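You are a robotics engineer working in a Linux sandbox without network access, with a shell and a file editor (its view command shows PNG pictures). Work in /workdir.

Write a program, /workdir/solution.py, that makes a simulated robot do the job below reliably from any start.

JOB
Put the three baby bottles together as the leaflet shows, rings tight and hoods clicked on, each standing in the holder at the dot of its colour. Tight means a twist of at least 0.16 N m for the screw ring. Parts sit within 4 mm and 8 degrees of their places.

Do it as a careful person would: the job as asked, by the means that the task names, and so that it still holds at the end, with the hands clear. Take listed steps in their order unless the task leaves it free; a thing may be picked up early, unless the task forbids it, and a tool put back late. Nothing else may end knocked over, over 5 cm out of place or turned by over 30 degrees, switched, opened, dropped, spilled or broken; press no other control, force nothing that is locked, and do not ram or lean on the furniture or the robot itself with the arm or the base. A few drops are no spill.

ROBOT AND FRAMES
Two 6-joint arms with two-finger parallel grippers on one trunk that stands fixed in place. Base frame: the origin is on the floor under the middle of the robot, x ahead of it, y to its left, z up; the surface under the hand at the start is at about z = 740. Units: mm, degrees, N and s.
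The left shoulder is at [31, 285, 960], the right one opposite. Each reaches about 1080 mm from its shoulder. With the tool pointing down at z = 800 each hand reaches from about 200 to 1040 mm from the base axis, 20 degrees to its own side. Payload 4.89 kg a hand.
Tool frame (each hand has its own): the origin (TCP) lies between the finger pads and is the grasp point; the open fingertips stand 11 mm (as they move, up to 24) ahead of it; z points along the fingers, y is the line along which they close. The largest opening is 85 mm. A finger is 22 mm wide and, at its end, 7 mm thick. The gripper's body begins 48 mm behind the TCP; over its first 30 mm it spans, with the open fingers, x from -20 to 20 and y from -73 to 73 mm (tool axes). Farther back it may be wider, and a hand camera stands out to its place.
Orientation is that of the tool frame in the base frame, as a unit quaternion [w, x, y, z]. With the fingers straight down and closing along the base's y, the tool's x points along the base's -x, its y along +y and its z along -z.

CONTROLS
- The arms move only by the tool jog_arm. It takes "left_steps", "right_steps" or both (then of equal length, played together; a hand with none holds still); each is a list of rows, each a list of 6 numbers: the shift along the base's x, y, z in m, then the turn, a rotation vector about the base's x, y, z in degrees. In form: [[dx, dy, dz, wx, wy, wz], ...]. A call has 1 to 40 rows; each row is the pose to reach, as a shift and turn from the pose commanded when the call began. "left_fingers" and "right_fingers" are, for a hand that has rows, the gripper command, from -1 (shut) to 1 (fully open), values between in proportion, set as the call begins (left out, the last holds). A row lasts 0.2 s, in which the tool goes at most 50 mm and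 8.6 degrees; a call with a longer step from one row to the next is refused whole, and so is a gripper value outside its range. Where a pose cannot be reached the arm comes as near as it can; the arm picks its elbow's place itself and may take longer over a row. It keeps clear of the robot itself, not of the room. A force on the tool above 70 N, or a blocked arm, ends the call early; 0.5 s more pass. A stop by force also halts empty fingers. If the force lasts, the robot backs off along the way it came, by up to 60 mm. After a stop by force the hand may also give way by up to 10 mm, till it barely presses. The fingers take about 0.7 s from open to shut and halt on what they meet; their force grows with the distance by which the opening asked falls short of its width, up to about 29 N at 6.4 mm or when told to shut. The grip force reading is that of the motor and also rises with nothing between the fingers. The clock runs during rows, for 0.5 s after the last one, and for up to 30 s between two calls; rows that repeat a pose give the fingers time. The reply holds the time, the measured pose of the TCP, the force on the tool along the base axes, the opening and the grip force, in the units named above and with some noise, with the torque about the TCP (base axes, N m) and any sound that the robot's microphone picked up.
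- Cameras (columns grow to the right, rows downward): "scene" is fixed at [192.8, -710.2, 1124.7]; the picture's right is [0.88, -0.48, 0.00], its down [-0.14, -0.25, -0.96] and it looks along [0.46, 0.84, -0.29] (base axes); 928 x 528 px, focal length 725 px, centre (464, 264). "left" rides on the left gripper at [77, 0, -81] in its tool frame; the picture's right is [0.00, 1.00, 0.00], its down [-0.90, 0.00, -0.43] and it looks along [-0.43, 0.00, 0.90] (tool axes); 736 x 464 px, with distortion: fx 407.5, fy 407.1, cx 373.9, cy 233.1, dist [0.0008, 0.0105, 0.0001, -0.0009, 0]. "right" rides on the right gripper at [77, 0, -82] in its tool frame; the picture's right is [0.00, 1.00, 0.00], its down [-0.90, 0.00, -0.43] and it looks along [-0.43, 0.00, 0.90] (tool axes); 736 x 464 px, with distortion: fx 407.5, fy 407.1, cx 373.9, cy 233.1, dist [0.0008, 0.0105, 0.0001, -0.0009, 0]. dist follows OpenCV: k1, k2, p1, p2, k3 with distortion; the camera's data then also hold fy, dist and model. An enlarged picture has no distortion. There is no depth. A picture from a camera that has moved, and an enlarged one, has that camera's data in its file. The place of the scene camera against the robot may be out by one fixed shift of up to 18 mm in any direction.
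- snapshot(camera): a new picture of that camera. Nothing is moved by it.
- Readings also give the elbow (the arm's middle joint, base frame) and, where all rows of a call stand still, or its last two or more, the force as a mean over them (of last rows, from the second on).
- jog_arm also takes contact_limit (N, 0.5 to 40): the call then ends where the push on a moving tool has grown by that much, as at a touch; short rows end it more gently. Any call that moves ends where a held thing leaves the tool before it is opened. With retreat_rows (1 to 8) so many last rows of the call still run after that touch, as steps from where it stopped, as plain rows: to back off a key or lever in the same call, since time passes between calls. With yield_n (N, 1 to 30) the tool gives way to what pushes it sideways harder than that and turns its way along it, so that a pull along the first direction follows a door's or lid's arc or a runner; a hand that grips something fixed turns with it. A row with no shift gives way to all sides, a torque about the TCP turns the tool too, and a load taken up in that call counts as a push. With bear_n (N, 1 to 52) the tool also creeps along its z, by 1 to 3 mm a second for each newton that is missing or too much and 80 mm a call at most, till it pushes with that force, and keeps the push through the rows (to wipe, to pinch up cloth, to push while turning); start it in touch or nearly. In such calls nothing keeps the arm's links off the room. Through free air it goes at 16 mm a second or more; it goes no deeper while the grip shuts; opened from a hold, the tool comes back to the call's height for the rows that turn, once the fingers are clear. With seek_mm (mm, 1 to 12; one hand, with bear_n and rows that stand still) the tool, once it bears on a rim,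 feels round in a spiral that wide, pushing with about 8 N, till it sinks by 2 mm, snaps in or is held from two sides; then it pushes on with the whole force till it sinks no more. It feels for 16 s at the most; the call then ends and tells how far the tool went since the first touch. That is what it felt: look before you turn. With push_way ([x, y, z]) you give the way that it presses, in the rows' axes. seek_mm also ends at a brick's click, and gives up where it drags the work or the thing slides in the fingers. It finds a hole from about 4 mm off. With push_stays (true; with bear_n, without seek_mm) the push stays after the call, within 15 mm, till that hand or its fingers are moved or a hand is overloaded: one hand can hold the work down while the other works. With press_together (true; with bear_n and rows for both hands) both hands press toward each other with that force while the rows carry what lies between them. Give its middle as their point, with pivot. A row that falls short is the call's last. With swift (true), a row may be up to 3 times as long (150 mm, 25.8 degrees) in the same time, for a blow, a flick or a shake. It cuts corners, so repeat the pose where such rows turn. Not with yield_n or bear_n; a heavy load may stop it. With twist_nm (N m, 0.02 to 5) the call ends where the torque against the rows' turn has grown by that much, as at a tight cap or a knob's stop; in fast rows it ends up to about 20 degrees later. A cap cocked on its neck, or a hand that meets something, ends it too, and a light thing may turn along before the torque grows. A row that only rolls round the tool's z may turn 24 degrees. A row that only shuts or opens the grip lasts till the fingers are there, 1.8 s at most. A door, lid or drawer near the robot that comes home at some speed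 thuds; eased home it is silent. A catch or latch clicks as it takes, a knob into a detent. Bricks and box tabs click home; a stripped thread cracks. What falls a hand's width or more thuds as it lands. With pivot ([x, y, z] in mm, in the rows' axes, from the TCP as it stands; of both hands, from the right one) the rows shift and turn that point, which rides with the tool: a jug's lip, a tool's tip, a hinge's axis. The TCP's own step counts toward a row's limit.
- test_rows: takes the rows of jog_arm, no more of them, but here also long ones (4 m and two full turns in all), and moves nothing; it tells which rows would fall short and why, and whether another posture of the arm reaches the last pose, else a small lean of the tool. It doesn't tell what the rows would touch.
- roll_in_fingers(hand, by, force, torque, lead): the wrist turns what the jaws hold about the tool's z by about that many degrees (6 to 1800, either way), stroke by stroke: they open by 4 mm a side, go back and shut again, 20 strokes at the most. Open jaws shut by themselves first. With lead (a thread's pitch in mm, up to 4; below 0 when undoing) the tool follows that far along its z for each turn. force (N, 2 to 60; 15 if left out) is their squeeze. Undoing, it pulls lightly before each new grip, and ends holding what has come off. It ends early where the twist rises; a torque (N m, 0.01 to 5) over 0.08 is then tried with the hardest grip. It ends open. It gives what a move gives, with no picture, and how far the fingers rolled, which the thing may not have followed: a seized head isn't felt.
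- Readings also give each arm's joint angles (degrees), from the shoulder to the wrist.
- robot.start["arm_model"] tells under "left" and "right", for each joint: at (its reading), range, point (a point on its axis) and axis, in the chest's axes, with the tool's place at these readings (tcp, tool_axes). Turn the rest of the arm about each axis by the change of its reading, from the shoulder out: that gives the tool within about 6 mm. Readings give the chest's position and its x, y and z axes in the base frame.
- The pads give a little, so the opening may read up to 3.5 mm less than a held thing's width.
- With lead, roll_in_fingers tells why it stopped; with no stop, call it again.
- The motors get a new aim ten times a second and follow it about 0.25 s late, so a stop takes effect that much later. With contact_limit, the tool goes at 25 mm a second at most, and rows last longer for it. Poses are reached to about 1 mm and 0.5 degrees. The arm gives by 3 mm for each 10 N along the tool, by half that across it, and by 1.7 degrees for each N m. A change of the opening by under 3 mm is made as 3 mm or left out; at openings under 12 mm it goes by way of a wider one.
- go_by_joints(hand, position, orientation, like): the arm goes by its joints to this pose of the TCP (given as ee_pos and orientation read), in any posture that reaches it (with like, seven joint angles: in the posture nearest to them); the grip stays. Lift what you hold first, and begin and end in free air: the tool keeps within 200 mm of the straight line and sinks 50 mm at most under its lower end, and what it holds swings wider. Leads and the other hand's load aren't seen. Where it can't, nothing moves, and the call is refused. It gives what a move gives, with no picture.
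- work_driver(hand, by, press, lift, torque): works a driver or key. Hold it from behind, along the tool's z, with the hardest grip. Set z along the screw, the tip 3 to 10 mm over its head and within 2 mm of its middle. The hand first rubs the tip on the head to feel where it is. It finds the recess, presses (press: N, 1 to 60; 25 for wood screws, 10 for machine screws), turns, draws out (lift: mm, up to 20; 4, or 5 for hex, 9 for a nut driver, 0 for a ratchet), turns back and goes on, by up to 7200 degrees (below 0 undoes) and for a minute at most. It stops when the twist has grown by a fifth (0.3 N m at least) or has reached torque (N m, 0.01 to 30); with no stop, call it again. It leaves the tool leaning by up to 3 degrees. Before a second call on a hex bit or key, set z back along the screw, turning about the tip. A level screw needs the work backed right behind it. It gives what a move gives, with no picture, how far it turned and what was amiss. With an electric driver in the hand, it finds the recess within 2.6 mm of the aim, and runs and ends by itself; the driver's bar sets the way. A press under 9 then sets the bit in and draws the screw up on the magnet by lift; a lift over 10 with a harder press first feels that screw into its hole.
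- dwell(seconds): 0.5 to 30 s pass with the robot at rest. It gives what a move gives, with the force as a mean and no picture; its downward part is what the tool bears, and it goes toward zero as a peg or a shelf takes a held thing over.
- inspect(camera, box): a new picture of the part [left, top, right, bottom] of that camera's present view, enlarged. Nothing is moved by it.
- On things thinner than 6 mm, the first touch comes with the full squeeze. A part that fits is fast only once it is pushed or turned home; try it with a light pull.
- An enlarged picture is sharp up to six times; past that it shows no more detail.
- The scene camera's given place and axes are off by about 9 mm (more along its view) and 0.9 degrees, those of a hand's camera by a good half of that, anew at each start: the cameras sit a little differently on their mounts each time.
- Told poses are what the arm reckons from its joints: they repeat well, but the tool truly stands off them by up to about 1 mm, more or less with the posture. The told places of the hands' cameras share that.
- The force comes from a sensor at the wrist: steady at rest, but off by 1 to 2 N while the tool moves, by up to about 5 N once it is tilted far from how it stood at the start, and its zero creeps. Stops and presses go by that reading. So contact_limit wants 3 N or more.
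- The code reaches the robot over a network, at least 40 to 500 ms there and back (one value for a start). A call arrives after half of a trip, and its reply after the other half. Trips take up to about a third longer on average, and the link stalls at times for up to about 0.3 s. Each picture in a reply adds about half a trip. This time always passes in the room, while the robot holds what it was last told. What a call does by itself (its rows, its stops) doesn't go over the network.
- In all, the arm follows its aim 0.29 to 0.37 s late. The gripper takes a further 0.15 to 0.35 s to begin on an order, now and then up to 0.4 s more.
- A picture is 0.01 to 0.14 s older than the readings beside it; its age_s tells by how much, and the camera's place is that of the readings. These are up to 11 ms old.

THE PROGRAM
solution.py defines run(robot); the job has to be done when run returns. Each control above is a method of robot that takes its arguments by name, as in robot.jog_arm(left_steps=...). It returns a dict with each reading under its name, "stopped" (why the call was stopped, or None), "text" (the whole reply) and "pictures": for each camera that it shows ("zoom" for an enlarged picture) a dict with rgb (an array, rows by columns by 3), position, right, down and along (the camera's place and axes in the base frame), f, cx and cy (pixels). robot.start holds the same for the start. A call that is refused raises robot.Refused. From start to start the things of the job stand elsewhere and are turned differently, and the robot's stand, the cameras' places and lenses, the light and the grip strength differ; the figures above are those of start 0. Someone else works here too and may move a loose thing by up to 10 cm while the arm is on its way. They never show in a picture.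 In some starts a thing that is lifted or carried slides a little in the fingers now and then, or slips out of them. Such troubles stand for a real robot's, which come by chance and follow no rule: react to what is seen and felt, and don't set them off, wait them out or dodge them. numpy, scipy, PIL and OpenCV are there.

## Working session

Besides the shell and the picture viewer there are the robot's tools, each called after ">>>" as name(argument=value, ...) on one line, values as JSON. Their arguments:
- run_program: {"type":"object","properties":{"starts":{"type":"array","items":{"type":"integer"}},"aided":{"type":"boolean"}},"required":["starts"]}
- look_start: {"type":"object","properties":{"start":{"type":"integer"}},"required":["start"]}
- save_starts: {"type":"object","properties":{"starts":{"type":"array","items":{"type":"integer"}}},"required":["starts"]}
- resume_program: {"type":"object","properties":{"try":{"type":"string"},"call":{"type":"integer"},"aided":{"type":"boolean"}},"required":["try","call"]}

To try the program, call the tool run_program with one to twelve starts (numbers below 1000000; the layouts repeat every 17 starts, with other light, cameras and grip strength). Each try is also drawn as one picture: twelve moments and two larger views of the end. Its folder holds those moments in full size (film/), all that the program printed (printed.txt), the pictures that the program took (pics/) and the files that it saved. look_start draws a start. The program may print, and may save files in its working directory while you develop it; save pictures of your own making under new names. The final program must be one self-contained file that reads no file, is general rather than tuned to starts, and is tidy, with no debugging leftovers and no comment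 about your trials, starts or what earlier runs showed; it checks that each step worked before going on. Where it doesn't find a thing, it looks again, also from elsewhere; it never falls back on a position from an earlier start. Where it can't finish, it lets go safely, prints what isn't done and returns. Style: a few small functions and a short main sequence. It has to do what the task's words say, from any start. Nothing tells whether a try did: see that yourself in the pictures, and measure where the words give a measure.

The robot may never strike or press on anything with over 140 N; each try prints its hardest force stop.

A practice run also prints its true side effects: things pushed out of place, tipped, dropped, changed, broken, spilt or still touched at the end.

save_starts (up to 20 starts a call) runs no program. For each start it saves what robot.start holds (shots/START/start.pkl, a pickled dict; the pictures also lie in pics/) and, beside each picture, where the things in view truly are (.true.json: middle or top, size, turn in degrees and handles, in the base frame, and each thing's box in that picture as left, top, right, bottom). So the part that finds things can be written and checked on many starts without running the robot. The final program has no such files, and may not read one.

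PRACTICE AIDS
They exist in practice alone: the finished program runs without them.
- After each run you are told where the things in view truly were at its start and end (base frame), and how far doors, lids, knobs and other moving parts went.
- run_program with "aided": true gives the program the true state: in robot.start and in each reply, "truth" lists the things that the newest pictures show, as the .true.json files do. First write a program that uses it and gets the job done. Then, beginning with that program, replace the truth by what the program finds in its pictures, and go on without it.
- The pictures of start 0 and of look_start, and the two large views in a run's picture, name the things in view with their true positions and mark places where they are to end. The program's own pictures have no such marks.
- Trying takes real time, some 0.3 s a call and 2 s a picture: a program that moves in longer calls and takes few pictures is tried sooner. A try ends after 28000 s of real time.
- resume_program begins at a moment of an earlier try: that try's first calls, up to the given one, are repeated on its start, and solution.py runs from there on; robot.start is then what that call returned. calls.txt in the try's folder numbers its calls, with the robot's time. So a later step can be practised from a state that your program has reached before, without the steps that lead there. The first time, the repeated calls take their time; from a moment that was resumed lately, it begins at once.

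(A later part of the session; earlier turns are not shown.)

View /workdir/tmp/m.jpg

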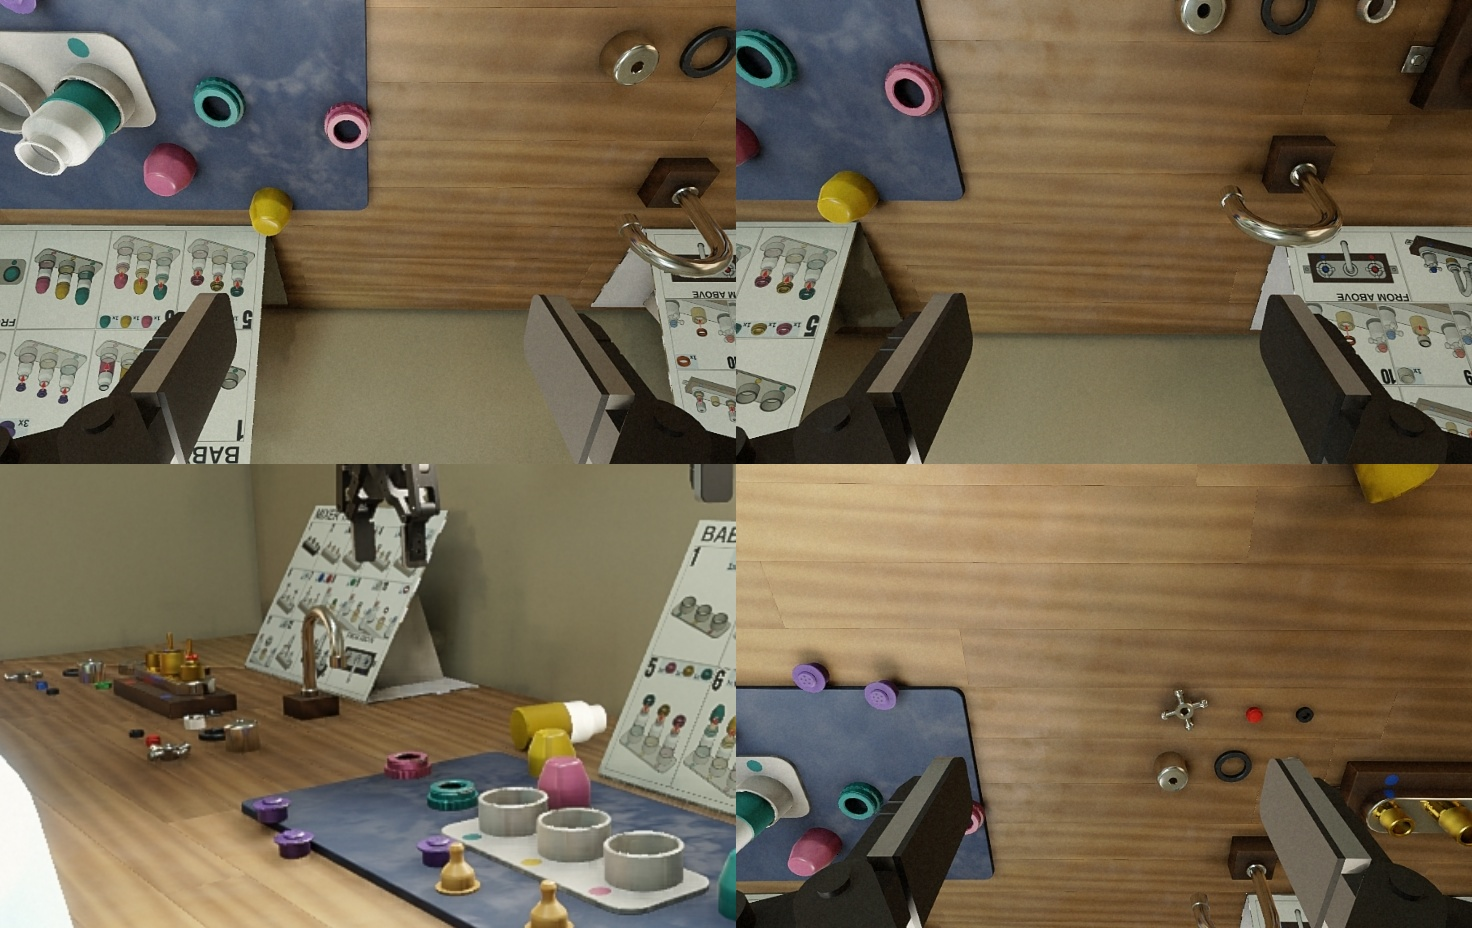

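```bash
cd /workdir; wc -l dev/p*.py; cat dev/p0_head.py dev/p3_room.py
```

```text
  160 dev/p0_head.py
  208 dev/p1_vision.py
  216 dev/p2_find.py
  136 dev/p3_room.py
  256 dev/p4_plan.py
  187 dev/p5_robot.py
  488 dev/p6_job.py
 1651 total
"""Assemble three baby bottles in their holder: bottles, vents, teats, screw rings, hoods.

Lengths are in mm and angles in degrees. A pose is a position and a rotation matrix in the base frame.
"""
import itertools
from collections import Counter, namedtuple
from contextlib import suppress
from dataclasses import dataclass, field, replace
from functools import lru_cache

import cv2
import numpy as np
from scipy.optimize import least_squares
from scipy.spatial.distance import cdist
from scipy.spatial.transform import Rotation

UP = np.array([0.0, 0.0, 1.0])
DOWN = np.diag([-1.0, 1.0, -1.0])
TABLE_Z, MAT_Z, PLATE_Z = 740.0, 750.0, 756.0
COLOURS = ("teal", "yellow", "pink")
HANDS = ("left", "right")

# Every part is round. Its outline is a list of (height over its foot, radius).
OUTLINES = {
    "bottle": [(0, 0), (0, 25.8), (58, 25.8), (58, 24), (85.5, 24), (96, 16), (110, 16), (110, 0)],
    "vent": [(0, 0), (0, 13.3), (14, 13.3), (14, 17), (15.9, 17), (15.9, 9.3), (18.7, 9.3), (20, 8), (20, 0)],
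    "teat": [(0, 0), (0, 17), (2.1, 17), (2.1, 12.8), (12.5, 12.6), (15, 11.2), (22.3, 4.9), (27, 4.7),
             (31.6, 5.8), (35, 4.5), (36, 3), (36, 0)],
    "ring": [(0, 19), (0, 24.9), (9.2, 24.9), (9.2, 21.5), (17, 21.5), (18, 20.5), (18, 14.3), (17, 13.4),
             (15.6, 13.4), (15.6, 19), (0, 19)],
    "hood": [(0, 0), (0, 25), (22, 25), (42, 17), (45, 13.4), (45, 0)],
}
SLEEVE_TOP = 58
WHOLE = (-np.inf, np.inf)
# The tilt at which a part rests when it lies on its side.
LYING = {"bottle": 90, "vent": 78, "teat": 110, "ring": 90, "hood": 90}


class Trouble(Exception):
    """A step did not go as planned."""


class NoWay(Trouble):
    """An arm did not set off, as it has no free way to its goal."""


def unit(v):
    return v / np.maximum(np.linalg.norm(v, axis=-1, keepdims=True), 1e-9)


def turn(axis, degrees):
    return Rotation.from_rotvec(np.multiply(axis, degrees), degrees=True).as_matrix()


def heading(degrees):
    return np.array([np.cos(np.radians(degrees)), np.sin(np.radians(degrees)), 0.0])


def bearing(v):
    return np.degrees(np.arctan2(v[1], v[0]))


def angle_between(a, b):
    return np.degrees(np.arccos(np.clip(unit(a) @ unit(b), -1, 1)))


def wrap(degrees):
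    return (degrees + 180) % 360 - 180


def swing(axis):
    """The shortest rotation that takes the vertical to this axis."""
    side = np.cross(UP, axis)
    return turn(unit(side) if np.linalg.norm(side) > 1e-6 else heading(0), angle_between(UP, axis))


@lru_cache(None)
def distance_table(kind):
    """Signed distance to the outline, in half-millimetre cells from 40 mm under the foot on."""
    solid = np.zeros((400, 301), np.uint8)
    outline = np.array(OUTLINES[kind], float)
    for side in (-1, 1):
        corners = np.c_[150 + 2 * side * outline[:, 1], 80 + 2 * outline[:, 0]]
        cv2.fillPoly(solid, [np.round(corners).astype(np.int32)], 1)
    outside, inside = (cv2.distanceTransform(m, cv2.DIST_L2, 0) for m in (1 - solid, solid))
    return (outside - np.maximum(inside - 1, 0))[:, 150:] / 2


@dataclass(eq=False)
class Part:
    """A part at a pose, how well pictures agree with that, and between which of its heights they can show it."""
    kind: str
    colour: str
    foot: np.ndarray
    axis: np.ndarray = field(default_factory=UP.copy)
    score: float = 0.0
    shows: tuple = WHOLE

    def __str__(self):
        return self.kind if self.kind in ("vent", "teat") else f"{self.colour} {self.kind}"

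    @property
    def height(self):
        return max(h for h, _ in OUTLINES[self.kind])

    @property
    def radius(self):
        return max(r for _, r in OUTLINES[self.kind])

    @property
    def middle(self):
        return self.at(self.height / 2)

    @property
    def size(self):
        return np.hypot(self.radius, self.height / 2)

    @property
    def tilt(self):
        return angle_between(self.axis, UP)

    @property
    def tipping(self):
        """From less tilt than this the part falls back onto its foot."""
        return np.degrees(np.arctan2(OUTLINES[self.kind][1][1], self.height / 2))

    def at(self, height):
        return self.foot + height * self.axis

    def moved(self, shift, rotation=np.eye(3), about=0.0):
        return replace(self, foot=rotation @ (self.foot - about) + about + shift, axis=rotation @ self.axis)

    def surface(self):
        """Points on the circles of the outline."""
        spokes = np.array([heading(a) for a in range(0, 360, 20)]) @ swing(self.axis).T
        return np.vstack([self.at(h) + r * spokes for h, r in OUTLINES[self.kind] if r])

    def distance(self, points):
        offset = points - self.foot
        height = offset @ self.axis
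        radius = np.sqrt(np.maximum((offset * offset).sum(-1) - height ** 2, 0))
        h, r = np.clip(height, -40, 159), np.minimum(radius, 75)
        table = distance_table(self.kind)
        return table[(2 * h + 80.5).astype(int), (2 * r + 0.5).astype(int)] + np.hypot(height - h, radius - r)


# ---------------------------------------------------------------- the gripper's shape, in the tool's axes

def fingertip(gap):
    """How far the fingertips stand ahead of the TCP at this opening."""
    return np.sqrt(57.15 ** 2 - (gap / 2 - 4.9) ** 2) - 32.4


def finger_sections(gap):
    """Corners of the cross sections of both fingers, from the tip to the palm."""
    tip, inner = fingertip(gap), gap / 2
    cuts = [(11, inner, inner + 7, tip), (11, inner, inner + 13, tip - 37), (19.5, inner, inner + 32, tip - 50),
            (20, 0, 62 + gap / 8, -66), (20, 0, 62 + gap / 8, -92)]
    finger = np.array([[(x, near, z), (x, far, z), (-x, far, z), (-x, near, z)] for x, near, far, z in cuts])
    return finger, finger * [1, -1, 1]


# ---------------------------------------------------------------- the room

LEAFLET_WIDTH, LEAFLET_HEIGHT, LEAFLET_DEPTH, LEAFLET_LEAN = 420, 265, 205, 30
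# The order of the leaflet's steps, and how high each part's foot sits in the finished bottle.
SEATS = {"bottle": 756.0, "vent": 852.0, "teat": 868.0, "ring": 856.0, "hood": 865.0}
# How much higher a part rests before it is screwed or pressed home, and between which heights it shows on its seat.
PROUD = {"ring": 5.0, "hood": 1.5}
SHOWS = {"bottle": (CUP_DEPTH + 2, SLEEVE_TOP + 1), "vent": (13, np.inf)}
OWN_COLOUR = {"vent": "purple", "teat": "tan"}


def table_map(views, colour, z):
    """The mean and the greatest amount of a colour that the pictures show at each cell of the level z."""
    seen = np.array([view.from_above(view.open, z) for view in views])
    amounts = seen * [view.from_above(tint(view.chroma, colour).astype(np.float32), z) for view in views]
    return (amounts.sum(0) / np.maximum(seen.sum(0), 1)).astype(np.float32), amounts.max(0)


def find_mat(views):
    """Middle, turn and half size of the blue mat."""
    blue = cv2.morphologyEx((table_map(views, "blue", MAT_Z)[0] > 0.45).astype(np.uint8), cv2.MORPH_OPEN, np.ones((9, 9)))
    outlines = cv2.findContours(blue, cv2.RETR_EXTERNAL, cv2.CHAIN_APPROX_SIMPLE)[0]
    if not outlines:
        return None
    middle, size, angle = cv2.minAreaRect(max(outlines, key=cv2.contourArea))
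    return np.r_[MAP_CORNER + middle, TABLE_Z], turn(UP, angle), np.r_[np.array(size) / 2 - 2, MAT_Z - TABLE_Z]


def find_leaflet(views, beyond):
    """Middle and turn of the edge on which the leaflet stands, further ahead than the given x."""
    white, best = table_map(views, "white", TABLE_Z)[0], (0.4, None)
    white[:, :max(0, int(beyond - MAP_CORNER[0]))] = 1
    cells = np.dstack(np.meshgrid(np.arange(-70, 71), np.arange(-250, 251)))
    for angle in np.arange(-12, 12.1, 0.75):
        depth, side = cells @ heading(angle)[:2], abs(cells @ heading(angle + 90)[:2]) - LEAFLET_WIDTH / 2
        strip, front = (abs(depth - 6) < 5) & (side < 25), (abs(depth + 6) < 5) & (side < 0)
        pattern = (strip * -np.sign(side) - front) / front.sum()
        _, match, _, corner = cv2.minMaxLoc(cv2.matchTemplate(white, pattern.astype(np.float32), cv2.TM_CCORR))
        if match > best[0]:
            best = match, (np.r_[MAP_CORNER + corner + (70, 250), TABLE_Z], turn(UP, angle))
    return best[1]


def leaflet_distance(points, foot, rotation):
    """Distance from the leaflet's leaning sheet, its struts and base, and from the wall and its sill behind."""
    depth, side, height = ((points - foot) @ rotation).T
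    front, beside = np.c_[-depth, height] @ heading(LEAFLET_LEAN)[:2], abs(side) - LEAFLET_WIDTH / 2
    sheet = np.max([front, -front - 25, beside, height - LEAFLET_HEIGHT], axis=0)
    struts = np.max([front, beside + 40, height - LEAFLET_HEIGHT], axis=0)
    wall = foot[0] + LEAFLET_DEPTH - points[:, 0]
    sill = np.maximum(wall - 65, abs(points[:, 2] - 1210) - 20)
    return np.min([sheet, struts, np.max([front, beside, height], axis=0), wall, sill], axis=0)


class Room:
    """What is known of the table and the things on it."""

    def __init__(self):
        self.holder = self.mat = self.leaflet = self.bare = None
        self.loose = []
        self.built = {colour: [] for colour in COLOURS}
        self.finished = set()

    def map_out(self, views):
        self.mat, self.leaflet = find_mat(views), find_leaflet(views, self.holder.dot[0] + 60)
        if self.mat is None or self.leaflet is None:
            raise Trouble("the mat or the leaflet is not in the pictures")
        wood = (table_map(views, "wood", TABLE_Z)[1] > 0.5).astype(np.uint8)
        self.bare = cv2.distanceTransform(cv2.morphologyEx(wood, cv2.MORPH_CLOSE, np.ones((5, 5))), cv2.DIST_L2, 3)

    def seat(self, kind, colour):
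        """A part where it belongs in the bottle of this colour."""
        height = SEATS[kind] + PROUD.get(kind, 0) * ((kind, colour) not in self.finished)
        foot = self.holder.cup_of(colour) + UP * (height - PLATE_Z)
        return Part(kind, OWN_COLOUR.get(kind, colour), foot, shows=SHOWS.get(kind, WHOLE))

    def fitted(self, without=()):
        return [self.seat(kind, colour) for colour in COLOURS if colour not in without for kind in self.built[colour]]

    def lacking(self):
        """Kind and colour of the parts that are neither built in nor known to lie about."""
        needed = Counter((kind, OWN_COLOUR.get(kind, colour)) for kind in SEATS for colour in COLOURS)
        return list((needed - Counter((part.kind, part.colour) for part in self.loose + self.fitted())).elements())

    def under(self, part):
        """The colours of the bottles on which a part lies."""
        return [colour for colour in COLOURS if np.linalg.norm((part.middle - self.holder.cup_of(colour))[:2]) < 25]

    def lying_on(self, colour):
        return [part for part in self.loose if colour in self.under(part)]

    def off_mat(self, place):
        """How far a place lies outside the mat's edge; below zero on the mat."""
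        middle, rotation, half = self.mat
        return box_distance(((place - middle) @ rotation)[..., :2], half[:2])

    def distance(self, points, without=()):
        """Distance of points from all but the given parts and colours' bottles. The table may be neared more."""
        gaps = [points[:, 2] - TABLE_Z + 2.5]
        if self.holder:
            gaps.append(self.holder.distance(points))
        if self.mat and self.leaflet:
            middle, rotation, half = self.mat
            gaps += [box_distance((points - middle) @ rotation, half) + 2.5, leaflet_distance(points, *self.leaflet)]
        low, high = points.min(0) - 130, points.max(0) + 130
        gaps += [part.distance(points) for part in self.loose + self.fitted(without)
                 if part not in without and (part.foot > low).all() and (part.foot < high).all()]
        return np.min(gaps, axis=0)

    def free_spots(self, part, radius):
        """Flat places with room for a part, the roomiest and most central first."""
        middle, rotation, half = self.mat
        grid = np.array(list(itertools.product(*(np.arange(-h - 160, h + 160, 20) for h in half[:2]), [0])))
        places = middle + grid @ rotation.T
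        places = places[(places[:, :2] > MAP_CORNER + 80).all(1) & (places[:, :2] < MAP_CORNER + MAP_SIZE).all(1)]
        outside, (column, row) = self.off_mat(places), (places[:, :2] - MAP_CORNER).astype(int).T
        places[outside < 0, 2] = MAT_Z
        room = self.side_room(places, part)
        flat = (outside < -radius - 4) | (self.bare[row, column] > radius + 25)
        far = np.linalg.norm(places - (2 * middle + part.foot) / 3, axis=1)
        merit = np.minimum(room - radius, 55) - 0.06 * far - 12 * (outside > 0)
        spots = []
        for index in np.argsort(-merit):
            if flat[index] and room[index] > radius + 18 and all(np.linalg.norm(places[index] - s) > 50 for s in spots):
                spots.append(places[index])
        return spots

    def side_room(self, places, without):
        """Distance along the table from each place to the nearest thing."""
        rooms = [self.holder.distance(places), ((self.leaflet[0] - places) @ self.leaflet[1])[:, 0]]
        for part in self.loose:
            if part is not without:
                rooms.append(cdist(places[:, :2], part.surface()[:, :2]).min(1) - part.radius * (part.distance(places) < 12))
        return np.min(rooms, axis=0)
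```

```bash
cd /workdir; cat dev/p4_plan.py dev/p5_robot.py
```

```text
# ---------------------------------------------------------------- the arms' reach and shape

SHOULDERS = {"left": np.array([60.0, 420.0, 960.0]), "right": np.array([60.0, -420.0, 960.0])}
UPPER_ARM, FOREARM, WRIST_ASIDE, WRIST_LINK, WRIST_TO_TCP = 425, 392, 134, 100, 242
CAMERA, CAMERA_PITCH = np.array([77.0, 0.0, -81.0]), 25.5


class Pose(namedtuple("Pose", "position rotation")):
    def shifted(self, shift):
        return Pose(self.position + shift, self.rotation)

    def backed(self, distance):
        return self.shifted(-distance * self.rotation[:, 2])

    def turned(self, rotation, about):
        return Pose(about + rotation @ (self.position - about), rotation @ self.rotation)

    def carry(self, part):
        """From the tool's frame to the base frame."""
        return part.moved(self.position, self.rotation)

    def take(self, part):
        """From the base frame to the tool's frame."""
        return part.moved(-self.position, self.rotation.T, self.position)


def posture(hand, pose):
    """Balls (middles, radii) round the wrist and forearm and how strained the arm is; None if out of reach."""
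    shoulder, inward, along = SHOULDERS[hand], -np.sign(SHOULDERS[hand][1]), pose.rotation[:, 2]
    wrist = pose.position - WRIST_TO_TCP * along
    span = np.linalg.norm((wrist - shoulder)[:2])
    if span < 230:
        return None
    out = heading(bearing(wrist - shoulder) - inward * np.degrees(np.arcsin(WRIST_ASIDE / span)))
    aside = np.cross(UP, out)
    pitch, roll = np.arctan2(along @ out, -along[2]), np.degrees(np.arcsin(along @ aside))
    link = np.cos(pitch) * out + np.sin(pitch) * UP
    twist = angle_between(-pose.rotation[:, 0], link)
    knuckle = wrist - WRIST_LINK * link
    end = knuckle - inward * WRIST_ASIDE * aside
    reach = np.linalg.norm(end - shoulder)
    if not 200 < reach < 800 or abs(roll) > 68 or twist > 166 or not -55 < np.degrees(pitch) < 85:
        return None
    bend = np.arccos((reach ** 2 + UPPER_ARM ** 2 - FOREARM ** 2) / (2 * reach * UPPER_ARM))
    elbow = shoulder + UPPER_ARM * turn(aside, -np.degrees(bend)) @ unit(end - shoulder)
    middles = np.vstack([np.linspace(elbow, end, 7), (end + knuckle) / 2, knuckle, wrist - 50 * link, wrist,
                         wrist + 55 * along])
    strain = angle_between(along, -UP) / 6 + twist / 25 + max(0, reach - 740) / 8 + max(0, abs(roll) - 50) / 3
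    return middles, np.array([55, 50, 50, 50, 50, 50, 56, 50, 56, 45, 56, 48]), strain


@lru_cache(None)
def gripper_shape(gap):
    """Points on the fingers and cameras and balls round the body, in the tool's axes."""
    points = []
    for finger in finger_sections(gap):
        for near, far in zip(finger, finger[1:]):
            for cut in np.linspace(near, far, int((near - far)[0, 2] / 10) + 1, endpoint=False):
                points += [cut, (cut + np.roll(cut, 1, axis=0)) / 2]
    for xs, ys, zs in (((45, 70, 98), (-24, 0, 24), (-112, -95, -77)), ((-56, -35), (-24, 0, 24), (-122, -100, -79))):
        points.append(list(itertools.product(xs, ys, zs)))
    points = np.vstack(points + [[(0, 0, -48), (20, 0, -48), (-20, 0, -48)]])
    return np.vstack([points, np.outer([-105, -130, -155], UP)]), np.r_[np.zeros(len(points)), 42, 44, 44]


def arm_shape(hand, poses, gap, held=None):
    """Balls round the arm, the hand and what it holds, at all of the poses; None if one is out of reach."""
    points, radii = gripper_shape(round(gap))
    if held:
        points = np.vstack([points, held.surface()[::2]])
        radii = np.r_[radii, np.zeros(len(points) - len(radii))]
    balls = []
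    for pose in poses:
        arm = posture(hand, pose)
        if arm is None:
            return None
        balls += [np.c_[pose.position + points @ pose.rotation.T, radii], np.c_[arm[0], arm[1]]]
    return np.vstack(balls)


def apart(balls, others):
    """The least distance between two sets of balls."""
    near = ((balls[:, :3] > others[:, :3].min(0) - 150) & (balls[:, :3] < others[:, :3].max(0) + 150)).all(1)
    return (cdist(balls[near, :3], others[:, :3]) - balls[near, 3:] - others[:, 3]).min(initial=50)


def clearance(room, hand, poses, gap, held=None, without=(), others=None):
    """How far the arm stays from the room's things, and from other balls, at all of the poses."""
    balls = arm_shape(hand, poses, gap, held)
    if balls is None:
        return -np.inf
    gap = (room.distance(balls[:, :3], without) - balls[:, 3]).min()
    return gap if others is None or gap < 0 else min(gap, apart(balls, others))


def between(hand, start, goal, step=40.0, turn_step=7.0):
    """Poses on a straight line, turning the way round that keeps the wrist off its stop."""
    ends = []
    for position, rotation in (start, goal):
        lean, out = swing(-rotation[:, 2]), bearing(position - SHOULDERS[hand])
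        out += np.sign(SHOULDERS[hand][1]) * 12
        twist = out + wrap(bearing(lean.T @ -rotation[:, 0]) - out)
        ends.append(np.r_[position, Rotation.from_matrix(lean).as_rotvec(degrees=True), twist])
    if angle_between(start.rotation[:, 0], goal.rotation[:, 0]) < 15:
        ends[1][6] = ends[0][6] + wrap(ends[1][6] - ends[0][6])
    change = ends[1] - ends[0]
    count = max(np.linalg.norm(change[:3]) / step, (np.linalg.norm(change[3:6]) + abs(change[6])) / turn_step)
    return [Pose(x[:3], turn(x[3:6], 1) @ turn(UP, x[6]) @ DOWN) for x in np.linspace(*ends, int(count) + 2)[1:]]


def look_pose(target, azimuth, slant, distance, pitch=CAMERA_PITCH):
    """The camera stands in this azimuth from the target and sees it at this pitch from the tool's axis."""
    rotation = turn(UP, azimuth + 180) @ turn(heading(90), pitch - slant) @ DOWN
    eye = target + distance * turn(heading(azimuth + 90), slant) @ UP
    return Pose(eye - rotation @ CAMERA, rotation)


# ---------------------------------------------------------------- grasps

# A grip meets the part's axis at a height, that deep behind the fingertips, leaning from the axis.
Grip = namedtuple("Grip", "height depth lean width")
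Grasp = namedtuple("Grasp", "hand grip pose opening merit")
TOP_GRIPS = {"bottle": Grip(74, 12, 0, 48), "vent": Grip(15, 8, 0, 34), "teat": Grip(8, 3, 0, 25),
             "ring": Grip(6, 3.8, 0, 50), "hood": Grip(11, 6, 0, 50)}
SIDE_GRIPS = {"bottle": [(72, 12, 48), (38, 12, 52), (108, 5, 32)], "vent": [(15, 4, 34)], "teat": [(9.5, 3, 25)],
              "ring": [(8, 3, 50)], "hood": [(14, 6, 50)]}
FOOT_GRIPS = {"vent": [(3, 2, 27)], "ring": [(4, 3, 50)]}
STEADY_GRIP, STEADY_OPENING = Grip(58, 11, -65, 52), 68
STROKE, STROKE_OPENING = 90, 62
STAND_OFF = 95


def grips(kind):
    families = ((SIDE_GRIPS, (20, 35, 50, 65, 90, 100, 115, 135)), (FOOT_GRIPS, (114, 124, 135)))
    return [TOP_GRIPS[kind]] + [Grip(height, depth, side * lean, width) for family, leans in families
                                for height, depth, width in family.get(kind, ()) for lean in leans for side in (1, -1)]


def grasp_pose(part, grip, roll):
    rotation = swing(part.axis) @ turn(UP, bearing(part.axis) + roll) @ turn(heading(90), grip.lean) @ DOWN
    return Pose(part.at(grip.height) + (grip.depth - fingertip(grip.width)) * rotation[:, 2], rotation)


def way_to(pose):
    return [pose.backed(back) for back in (0, 15, 35, 60, STAND_OFF)]


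def best_grasp(room, hand, part, grip, without=(), rolls=range(0, 360, 15)):
    """The easiest and roomiest way round the part's axis for this hand to take it, or leave it, with this grip."""
    poses = [grasp_pose(part, grip, roll) for roll in rolls]
    arms = [(posture(hand, pose), pose) for pose in poses if pose.rotation[2, 2] < -0.35]
    best = None
    for strain, pose in sorted(((arm[2], pose) for arm, pose in arms if arm), key=lambda x: x[0]):
        if best and best.merit > 12 - strain:
            break
        if clearance(room, hand, [pose], grip.width, without=(part, *without)) < 3:
            continue
        way_in = way_to(pose)
        for spare in (18, 9):
            opening = grip.width + spare
            room_left = clearance(room, hand, way_in, opening, without=(part, *without))
            merit = min(room_left, 12) - strain - (18 - spare) / 2
            shape = arm_shape(hand, way_in[:2], opening) if room_left > 3 else None
            if shape is not None and (part.distance(shape[:, :3]) - shape[:, 3]).min() > 1.4:
                best = Grasp(hand, grip, pose, opening, merit) if not best or merit > best.merit else best
                break
    return best


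def all_grasps(room, part, without, step):
    """For each hand and grip the best grasp, tried in steps of so many degrees round the part; the best first."""
    grasps = [best_grasp(room, hand, part, grip, without, range(0, 360, step))
              for hand in HANDS for grip in grips(part.kind)]
    return sorted(filter(None, grasps), key=lambda grasp: -grasp.merit)


def seat_grasp(room, hand, kind, colour):
    """How this hand would hold a part on its seat, with the camera over the dots."""
    for offset in (0, 20, -20, 40, -40):
        grasp = best_grasp(room, hand, room.seat(kind, colour), TOP_GRIPS[kind], (colour,), [room.holder.back + offset])
        if grasp and posture(hand, grasp.pose.backed(hover_height(kind))):
            return grasp
    return None


def hover_height(kind):
    return 150 if kind == "bottle" else STAND_OFF


def nearer_first(part):
    return sorted(HANDS, key=lambda hand: np.linalg.norm(part.foot - SHOULDERS[hand]))


def plan_fitting(room, part, colour):
    """The grasps with which one hand, the nearer if it can, takes a standing part and leaves it on its seat."""
    for hand in nearer_first(part):
        plan = best_grasp(room, hand, part, TOP_GRIPS[part.kind]), seat_grasp(room, hand, part.kind, colour)
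        if all(plan):
            return plan
    return None


def resting(part, spot, axis):
    """The part with this axis, its middle over the spot and its lowest point on it."""
    moved = Part(part.kind, part.colour, spot - axis * part.height / 2, axis)
    return moved.moved(UP * (spot[2] - moved.surface()[:, 2].min()))


def settled(part):
    """How a part that touches the table comes to rest once it is let go."""
    upright = Part(part.kind, part.colour, np.r_[part.foot[:2], part.surface()[:, 2].min()])
    return upright if part.tilt < part.tipping else part


def ways_to_leave(room, part, takes, spot, tilt, without):
    """Grasps that take a part and leave it at a spot with this tilt, with the part as left; the best first."""
    takes = [take for take in takes if abs(abs(take.grip.lean) - tilt) < 69][:4 if tilt else 8]
    targets = [resting(part, spot, turn(heading(a), tilt) @ UP) for a in range(0, 360, 45 if tilt else 360)]
    plans = [(take, best_grasp(room, take.hand, target, take.grip, without), target)
             for target in targets for take in takes]
    return sorted((plan for plan in plans if plan[1]), key=lambda plan: -plan[0].merit - plan[1].merit)


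def plan_move(room, part, suits, origin=None):
    """How to stand a part up at a free spot that suits, or else to lay it so that this can be done next."""
    without = (part, origin, *room.under(part))
    takes = all_grasps(room, part, without, 15) or all_grasps(room, part, without, 4)
    spots = [spot for spot in room.free_spots(origin or part, part.radius)[:14] if suits(resting(part, spot, UP))]
    for share, count in ((0, 14), (0.45, 3), (0.85, 0 if part.kind == "bottle" else 3)):
        for spot in spots[:count]:
            for plan in ways_to_leave(room, part, takes, spot, share * part.tipping, without):
                return plan
    for spot in [] if origin else room.free_spots(part, part.size)[:4]:
        for plan in ways_to_leave(room, part, takes, spot, LYING[part.kind], without)[:4]:
            if part.tilt > 130 or plan_move(room, plan[2], suits, origin=part):
                return plan
    return None


def plan_screwing(room, colour):
    """All ways, loose parts aside, for one hand to hold a bottle from the side and the other to stroke its ring."""
    bottle, ring = room.seat("bottle", colour), room.seat("ring", colour).moved(-PROUD["ring"] * UP)
    for (steady, turner), side, offset in itertools.product((HANDS, HANDS[::-1]), (0, 180), (0, 8, -8, 20, -20)):
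        roll = room.holder.back + side + offset
        hold = grasp_pose(bottle, STEADY_GRIP, roll)
        room_left = clearance(room, steady, way_to(hold), STEADY_OPENING, without=room.loose)
        for flip in (0, 180) if room_left > 3 else ():
            start = grasp_pose(ring, TOP_GRIPS["ring"], roll + flip + STROKE / 2)
            sweep = [start.turned(turn(UP, -a), ring.foot) for a in np.linspace(0, STROKE, 7)]
            balls = arm_shape(turner, sweep + [start.backed(STAND_OFF)], STROKE_OPENING)
            if balls is not None and apart(balls, arm_shape(steady, [hold], STEADY_GRIP.width)) > 4:
                merit = min(room_left, 8) - posture(steady, hold)[2] - posture(turner, sweep[3])[2]
                yield (Grasp(steady, STEADY_GRIP, hold, STEADY_OPENING, merit),
                       Grasp(turner, TOP_GRIPS["ring"], start, STROKE_OPENING, merit))


# ---------------------------------------------------------------- moving and looking

CRUISE_Z = 880
REST = {hand: Pose(np.array([430.0, 1.07 * SHOULDERS[hand][1], 1060.0]), DOWN) for hand in HANDS}


class Arm:
    """One arm with its gripper and camera."""

    def __init__(self, cell, hand):
        self.cell, self.room, self.hand = cell, cell.room, hand
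        self.aim, self.gap = self.pose, self.reading("finger_gap")
        self.held, self.grip, self.among_things = None, None, False
        self.mount, self.white, self.sightings = np.zeros(6), np.zeros(2), []
        self.lens = View(cell.readings["pictures"][hand], self.pose)

    def reading(self, name):
        return np.array(self.cell.readings[f"{self.hand}_{name}"], float)[()]

    @property
    def pose(self):
        return Pose(self.reading("ee_pos"), Rotation.from_quat(np.roll(self.reading("orientation"), -1)).as_matrix())

    @property
    def other(self):
        return self.cell.arms[HANDS[1 - HANDS.index(self.hand)]]

    @property
    def at_work(self):
        return self.error(REST[self.hand]) > 10

    def jog(self, poses, **options):
        """Go through the poses; tells why the move was stopped, if it was."""
        for first in range(0, len(poses), 22):
            rows = [[*(position - self.aim.position) / 1000,
                     *Rotation.from_matrix(rotation @ self.aim.rotation.T).as_rotvec(degrees=True)]
                    for position, rotation in poses[first:first + 22]]
            reply = self.cell.call("jog_arm", **{f"{self.hand}_steps": np.array(rows).tolist()}, **options)
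            self.aim = poses[first:first + 22][-1]
            if reply["stopped"] or self.error(self.aim) > 2.5:
                self.aim = self.pose
            if reply["stopped"]:
                self.held = None if "left the tool" in reply["stopped"] else self.held
                return reply["stopped"]
        return None

    def error(self, goal):
        position, rotation = self.pose
        twist = Rotation.from_matrix(rotation @ goal.rotation.T).magnitude()
        return max(np.linalg.norm(position - goal.position), 100 * twist)

    def fingers(self, gap):
        self.jog([self.aim], **{f"{self.hand}_fingers": float(gap / 42.5 - 1)})
        self.gap = max(gap, self.reading("finger_gap"))

    def slide(self, goal, step=40.0):
        """Go straight to a pose through free air; slowly with a load, so that it does not roll far if it slips."""
        step = min(step, 16) if self.held else step
        for _ in range(3):
            stopped = self.jog(between(self.hand, self.aim, goal, step) + [goal])
            if stopped:
                raise Trouble(f"the {self.hand} arm was {stopped}")
            if self.error(goal) < 2.5:
                return
        raise Trouble(f"the {self.hand} arm fell short of a pose")

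    def clearance(self, poses):
        others = arm_shape(self.other.hand, [self.other.aim], self.other.gap)
        return clearance(self.room, self.hand, poses, self.gap, self.held, others=others)

    def lifted(self, pose, rise, pull):
        """The pose raised until hand and load are over the standing bottles, and drawn toward the shoulder."""
        points = np.vstack([gripper_shape(round(self.gap))[0]] + ([self.held.surface()] if self.held else []))
        lowest = pose.position[2] + (points @ pose.rotation[2]).min()
        inward = heading(bearing(SHOULDERS[self.hand] - pose.position))
        return pose.shifted(max(0, CRUISE_Z + rise - lowest) * UP + pull * inward)

    def route(self, start, goal):
        """Stops on a free way: up, across and down. A tight place is left straight upward."""
        tight = min(2, self.clearance([start]) - 1)
        for rise, pull_start, pull_goal in itertools.product((0, 45, 100, 170), (0, 100), (0, 100)):
            stops = [start, self.lifted(start, rise, pull_start), self.lifted(goal, rise, pull_goal), goal]
            up, across, down = (between(self.hand, a, b, step=20) for a, b in zip(stops, stops[1:]))
            least = 2 if pull_start else tight
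            if self.clearance(across) > 10 and self.clearance(up) >= least and self.clearance(down) > 2:
                return stops[1:]
        return None

    def travel(self, goal):
        """Go to a pose by way of the free air over the things."""
        if self.among_things:
            self.withdraw()
        stops = self.route(self.aim, goal)
        for via in (Pose(REST[self.hand].position + shift, DOWN) for shift in ([100, 0, 0], [0, 0, 0])):
            if stops is None:
                there, onward = self.route(self.aim, via), self.route(via, goal)
                stops = there + onward if there and onward else None
        if stops is None:
            raise NoWay(f"no free way for the {self.hand} arm")
        for stop in stops:
            if stop is goal or not np.allclose(np.c_[stop], np.c_[self.aim], atol=0.01):
                self.slide(stop)

    def approach(self, goal, way, near, beyond=0.0, touch=7.0):
        """Come to a pose along a way, gently from `near` before it; tells how far short a touch stopped it, if any."""
        before, self.among_things = goal.shifted(-near * way), True
        self.slide(before, step=20)
        miss = before.position - self.pose.position
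        goal = goal.shifted(np.clip(miss - (miss @ way) * way, -1, 1))
        marks = np.r_[np.arange(near - 4, 7, -4), np.linspace(min(7, near - 1), -beyond, 7)]
        stopped = self.jog([goal.shifted(-mark * way) for mark in marks], contact_limit=touch)
        if stopped and "as much as was asked" not in stopped:
            raise Trouble(f"the {self.hand} arm was {stopped}")
        return (goal.position - self.pose.position) @ way if stopped else None

    def withdraw(self):
        """Back out from among the things, along the tool."""
        self.aim = self.pose
        self.slide(self.aim.backed(20), step=8)
        self.slide(self.aim.backed(STAND_OFF - 20))
        self.among_things = False

    def reach(self, goal, near):
        """Bring the open fingers round a thing."""
        if (self.approach(goal, goal.rotation[:, 2], near) or 0) > 2.5:
            raise Trouble(f"the {self.hand} fingers met something on their way")

    def grasp(self, part, width):
        self.fingers(0)
        if abs(self.gap + (6 if part.kind == "teat" else 1) - width) > 8:
            raise Trouble(f"the fingers missed the {part}")

    def let_go(self, opening):
        self.fingers(opening)
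        self.held = None
        self.withdraw()

    def view(self, part=None):
        """A new picture of this hand's camera, enlarged round the part if one is given."""
        if part is None:
            picture = self.cell.call("snapshot", camera=self.hand)["pictures"][self.hand]
        else:
            part = self.lens.tool.carry(self.pose.take(part))
            half = max(40, (part.size + 22) / self.lens.grain(part))
            limit = np.array(self.lens.light.shape[::-1]) - 1
            half = np.minimum(half * limit / limit[1], limit / 2)
            centre = np.clip(self.lens.project(part.middle), half, limit - half)
            box = np.r_[centre - half, centre + half].round().astype(int).tolist()
            picture = self.cell.call("inspect", camera=self.hand, box=box)["pictures"]["zoom"]
        view = View(picture, self.pose, self.mount, self.white)
        view.block_fingers(self.reading("finger_gap"))
        if self.held:
            view.block(self.pose.carry(self.held).surface())
        return view


class Cell:
    """The robot with its newest readings, and the room as it knows it."""

    def __init__(self, robot):
        self.robot, self.readings, self.room, self.sounds = robot, dict(robot.start), Room(), ""
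        self.arms = {hand: Arm(self, hand) for hand in HANDS}

    def call(self, control, **arguments):
        try:
            reply = getattr(self.robot, control)(**arguments)
        except self.robot.Refused as refusal:
            raise Trouble(f"{control} was refused: {refusal}") from refusal
        self.readings.update(reply)
        self.sounds += " ".join(line for line in reply["text"].splitlines() if line.startswith("heard"))
        return reply

    def use(self, hand, gap=85):
        """The arm to work with, its fingers opened and the other arm out of the way."""
        arm = self.arms[hand]
        if arm.other.at_work:
            arm.other.travel(REST[arm.other.hand])
        if abs(arm.gap - gap) > 3:
            arm.fingers(gap)
        return arm

    def view_from(self, hand, pose, part=None):
        arm = self.use(hand)
        arm.travel(pose)
        return arm.view(part)
```

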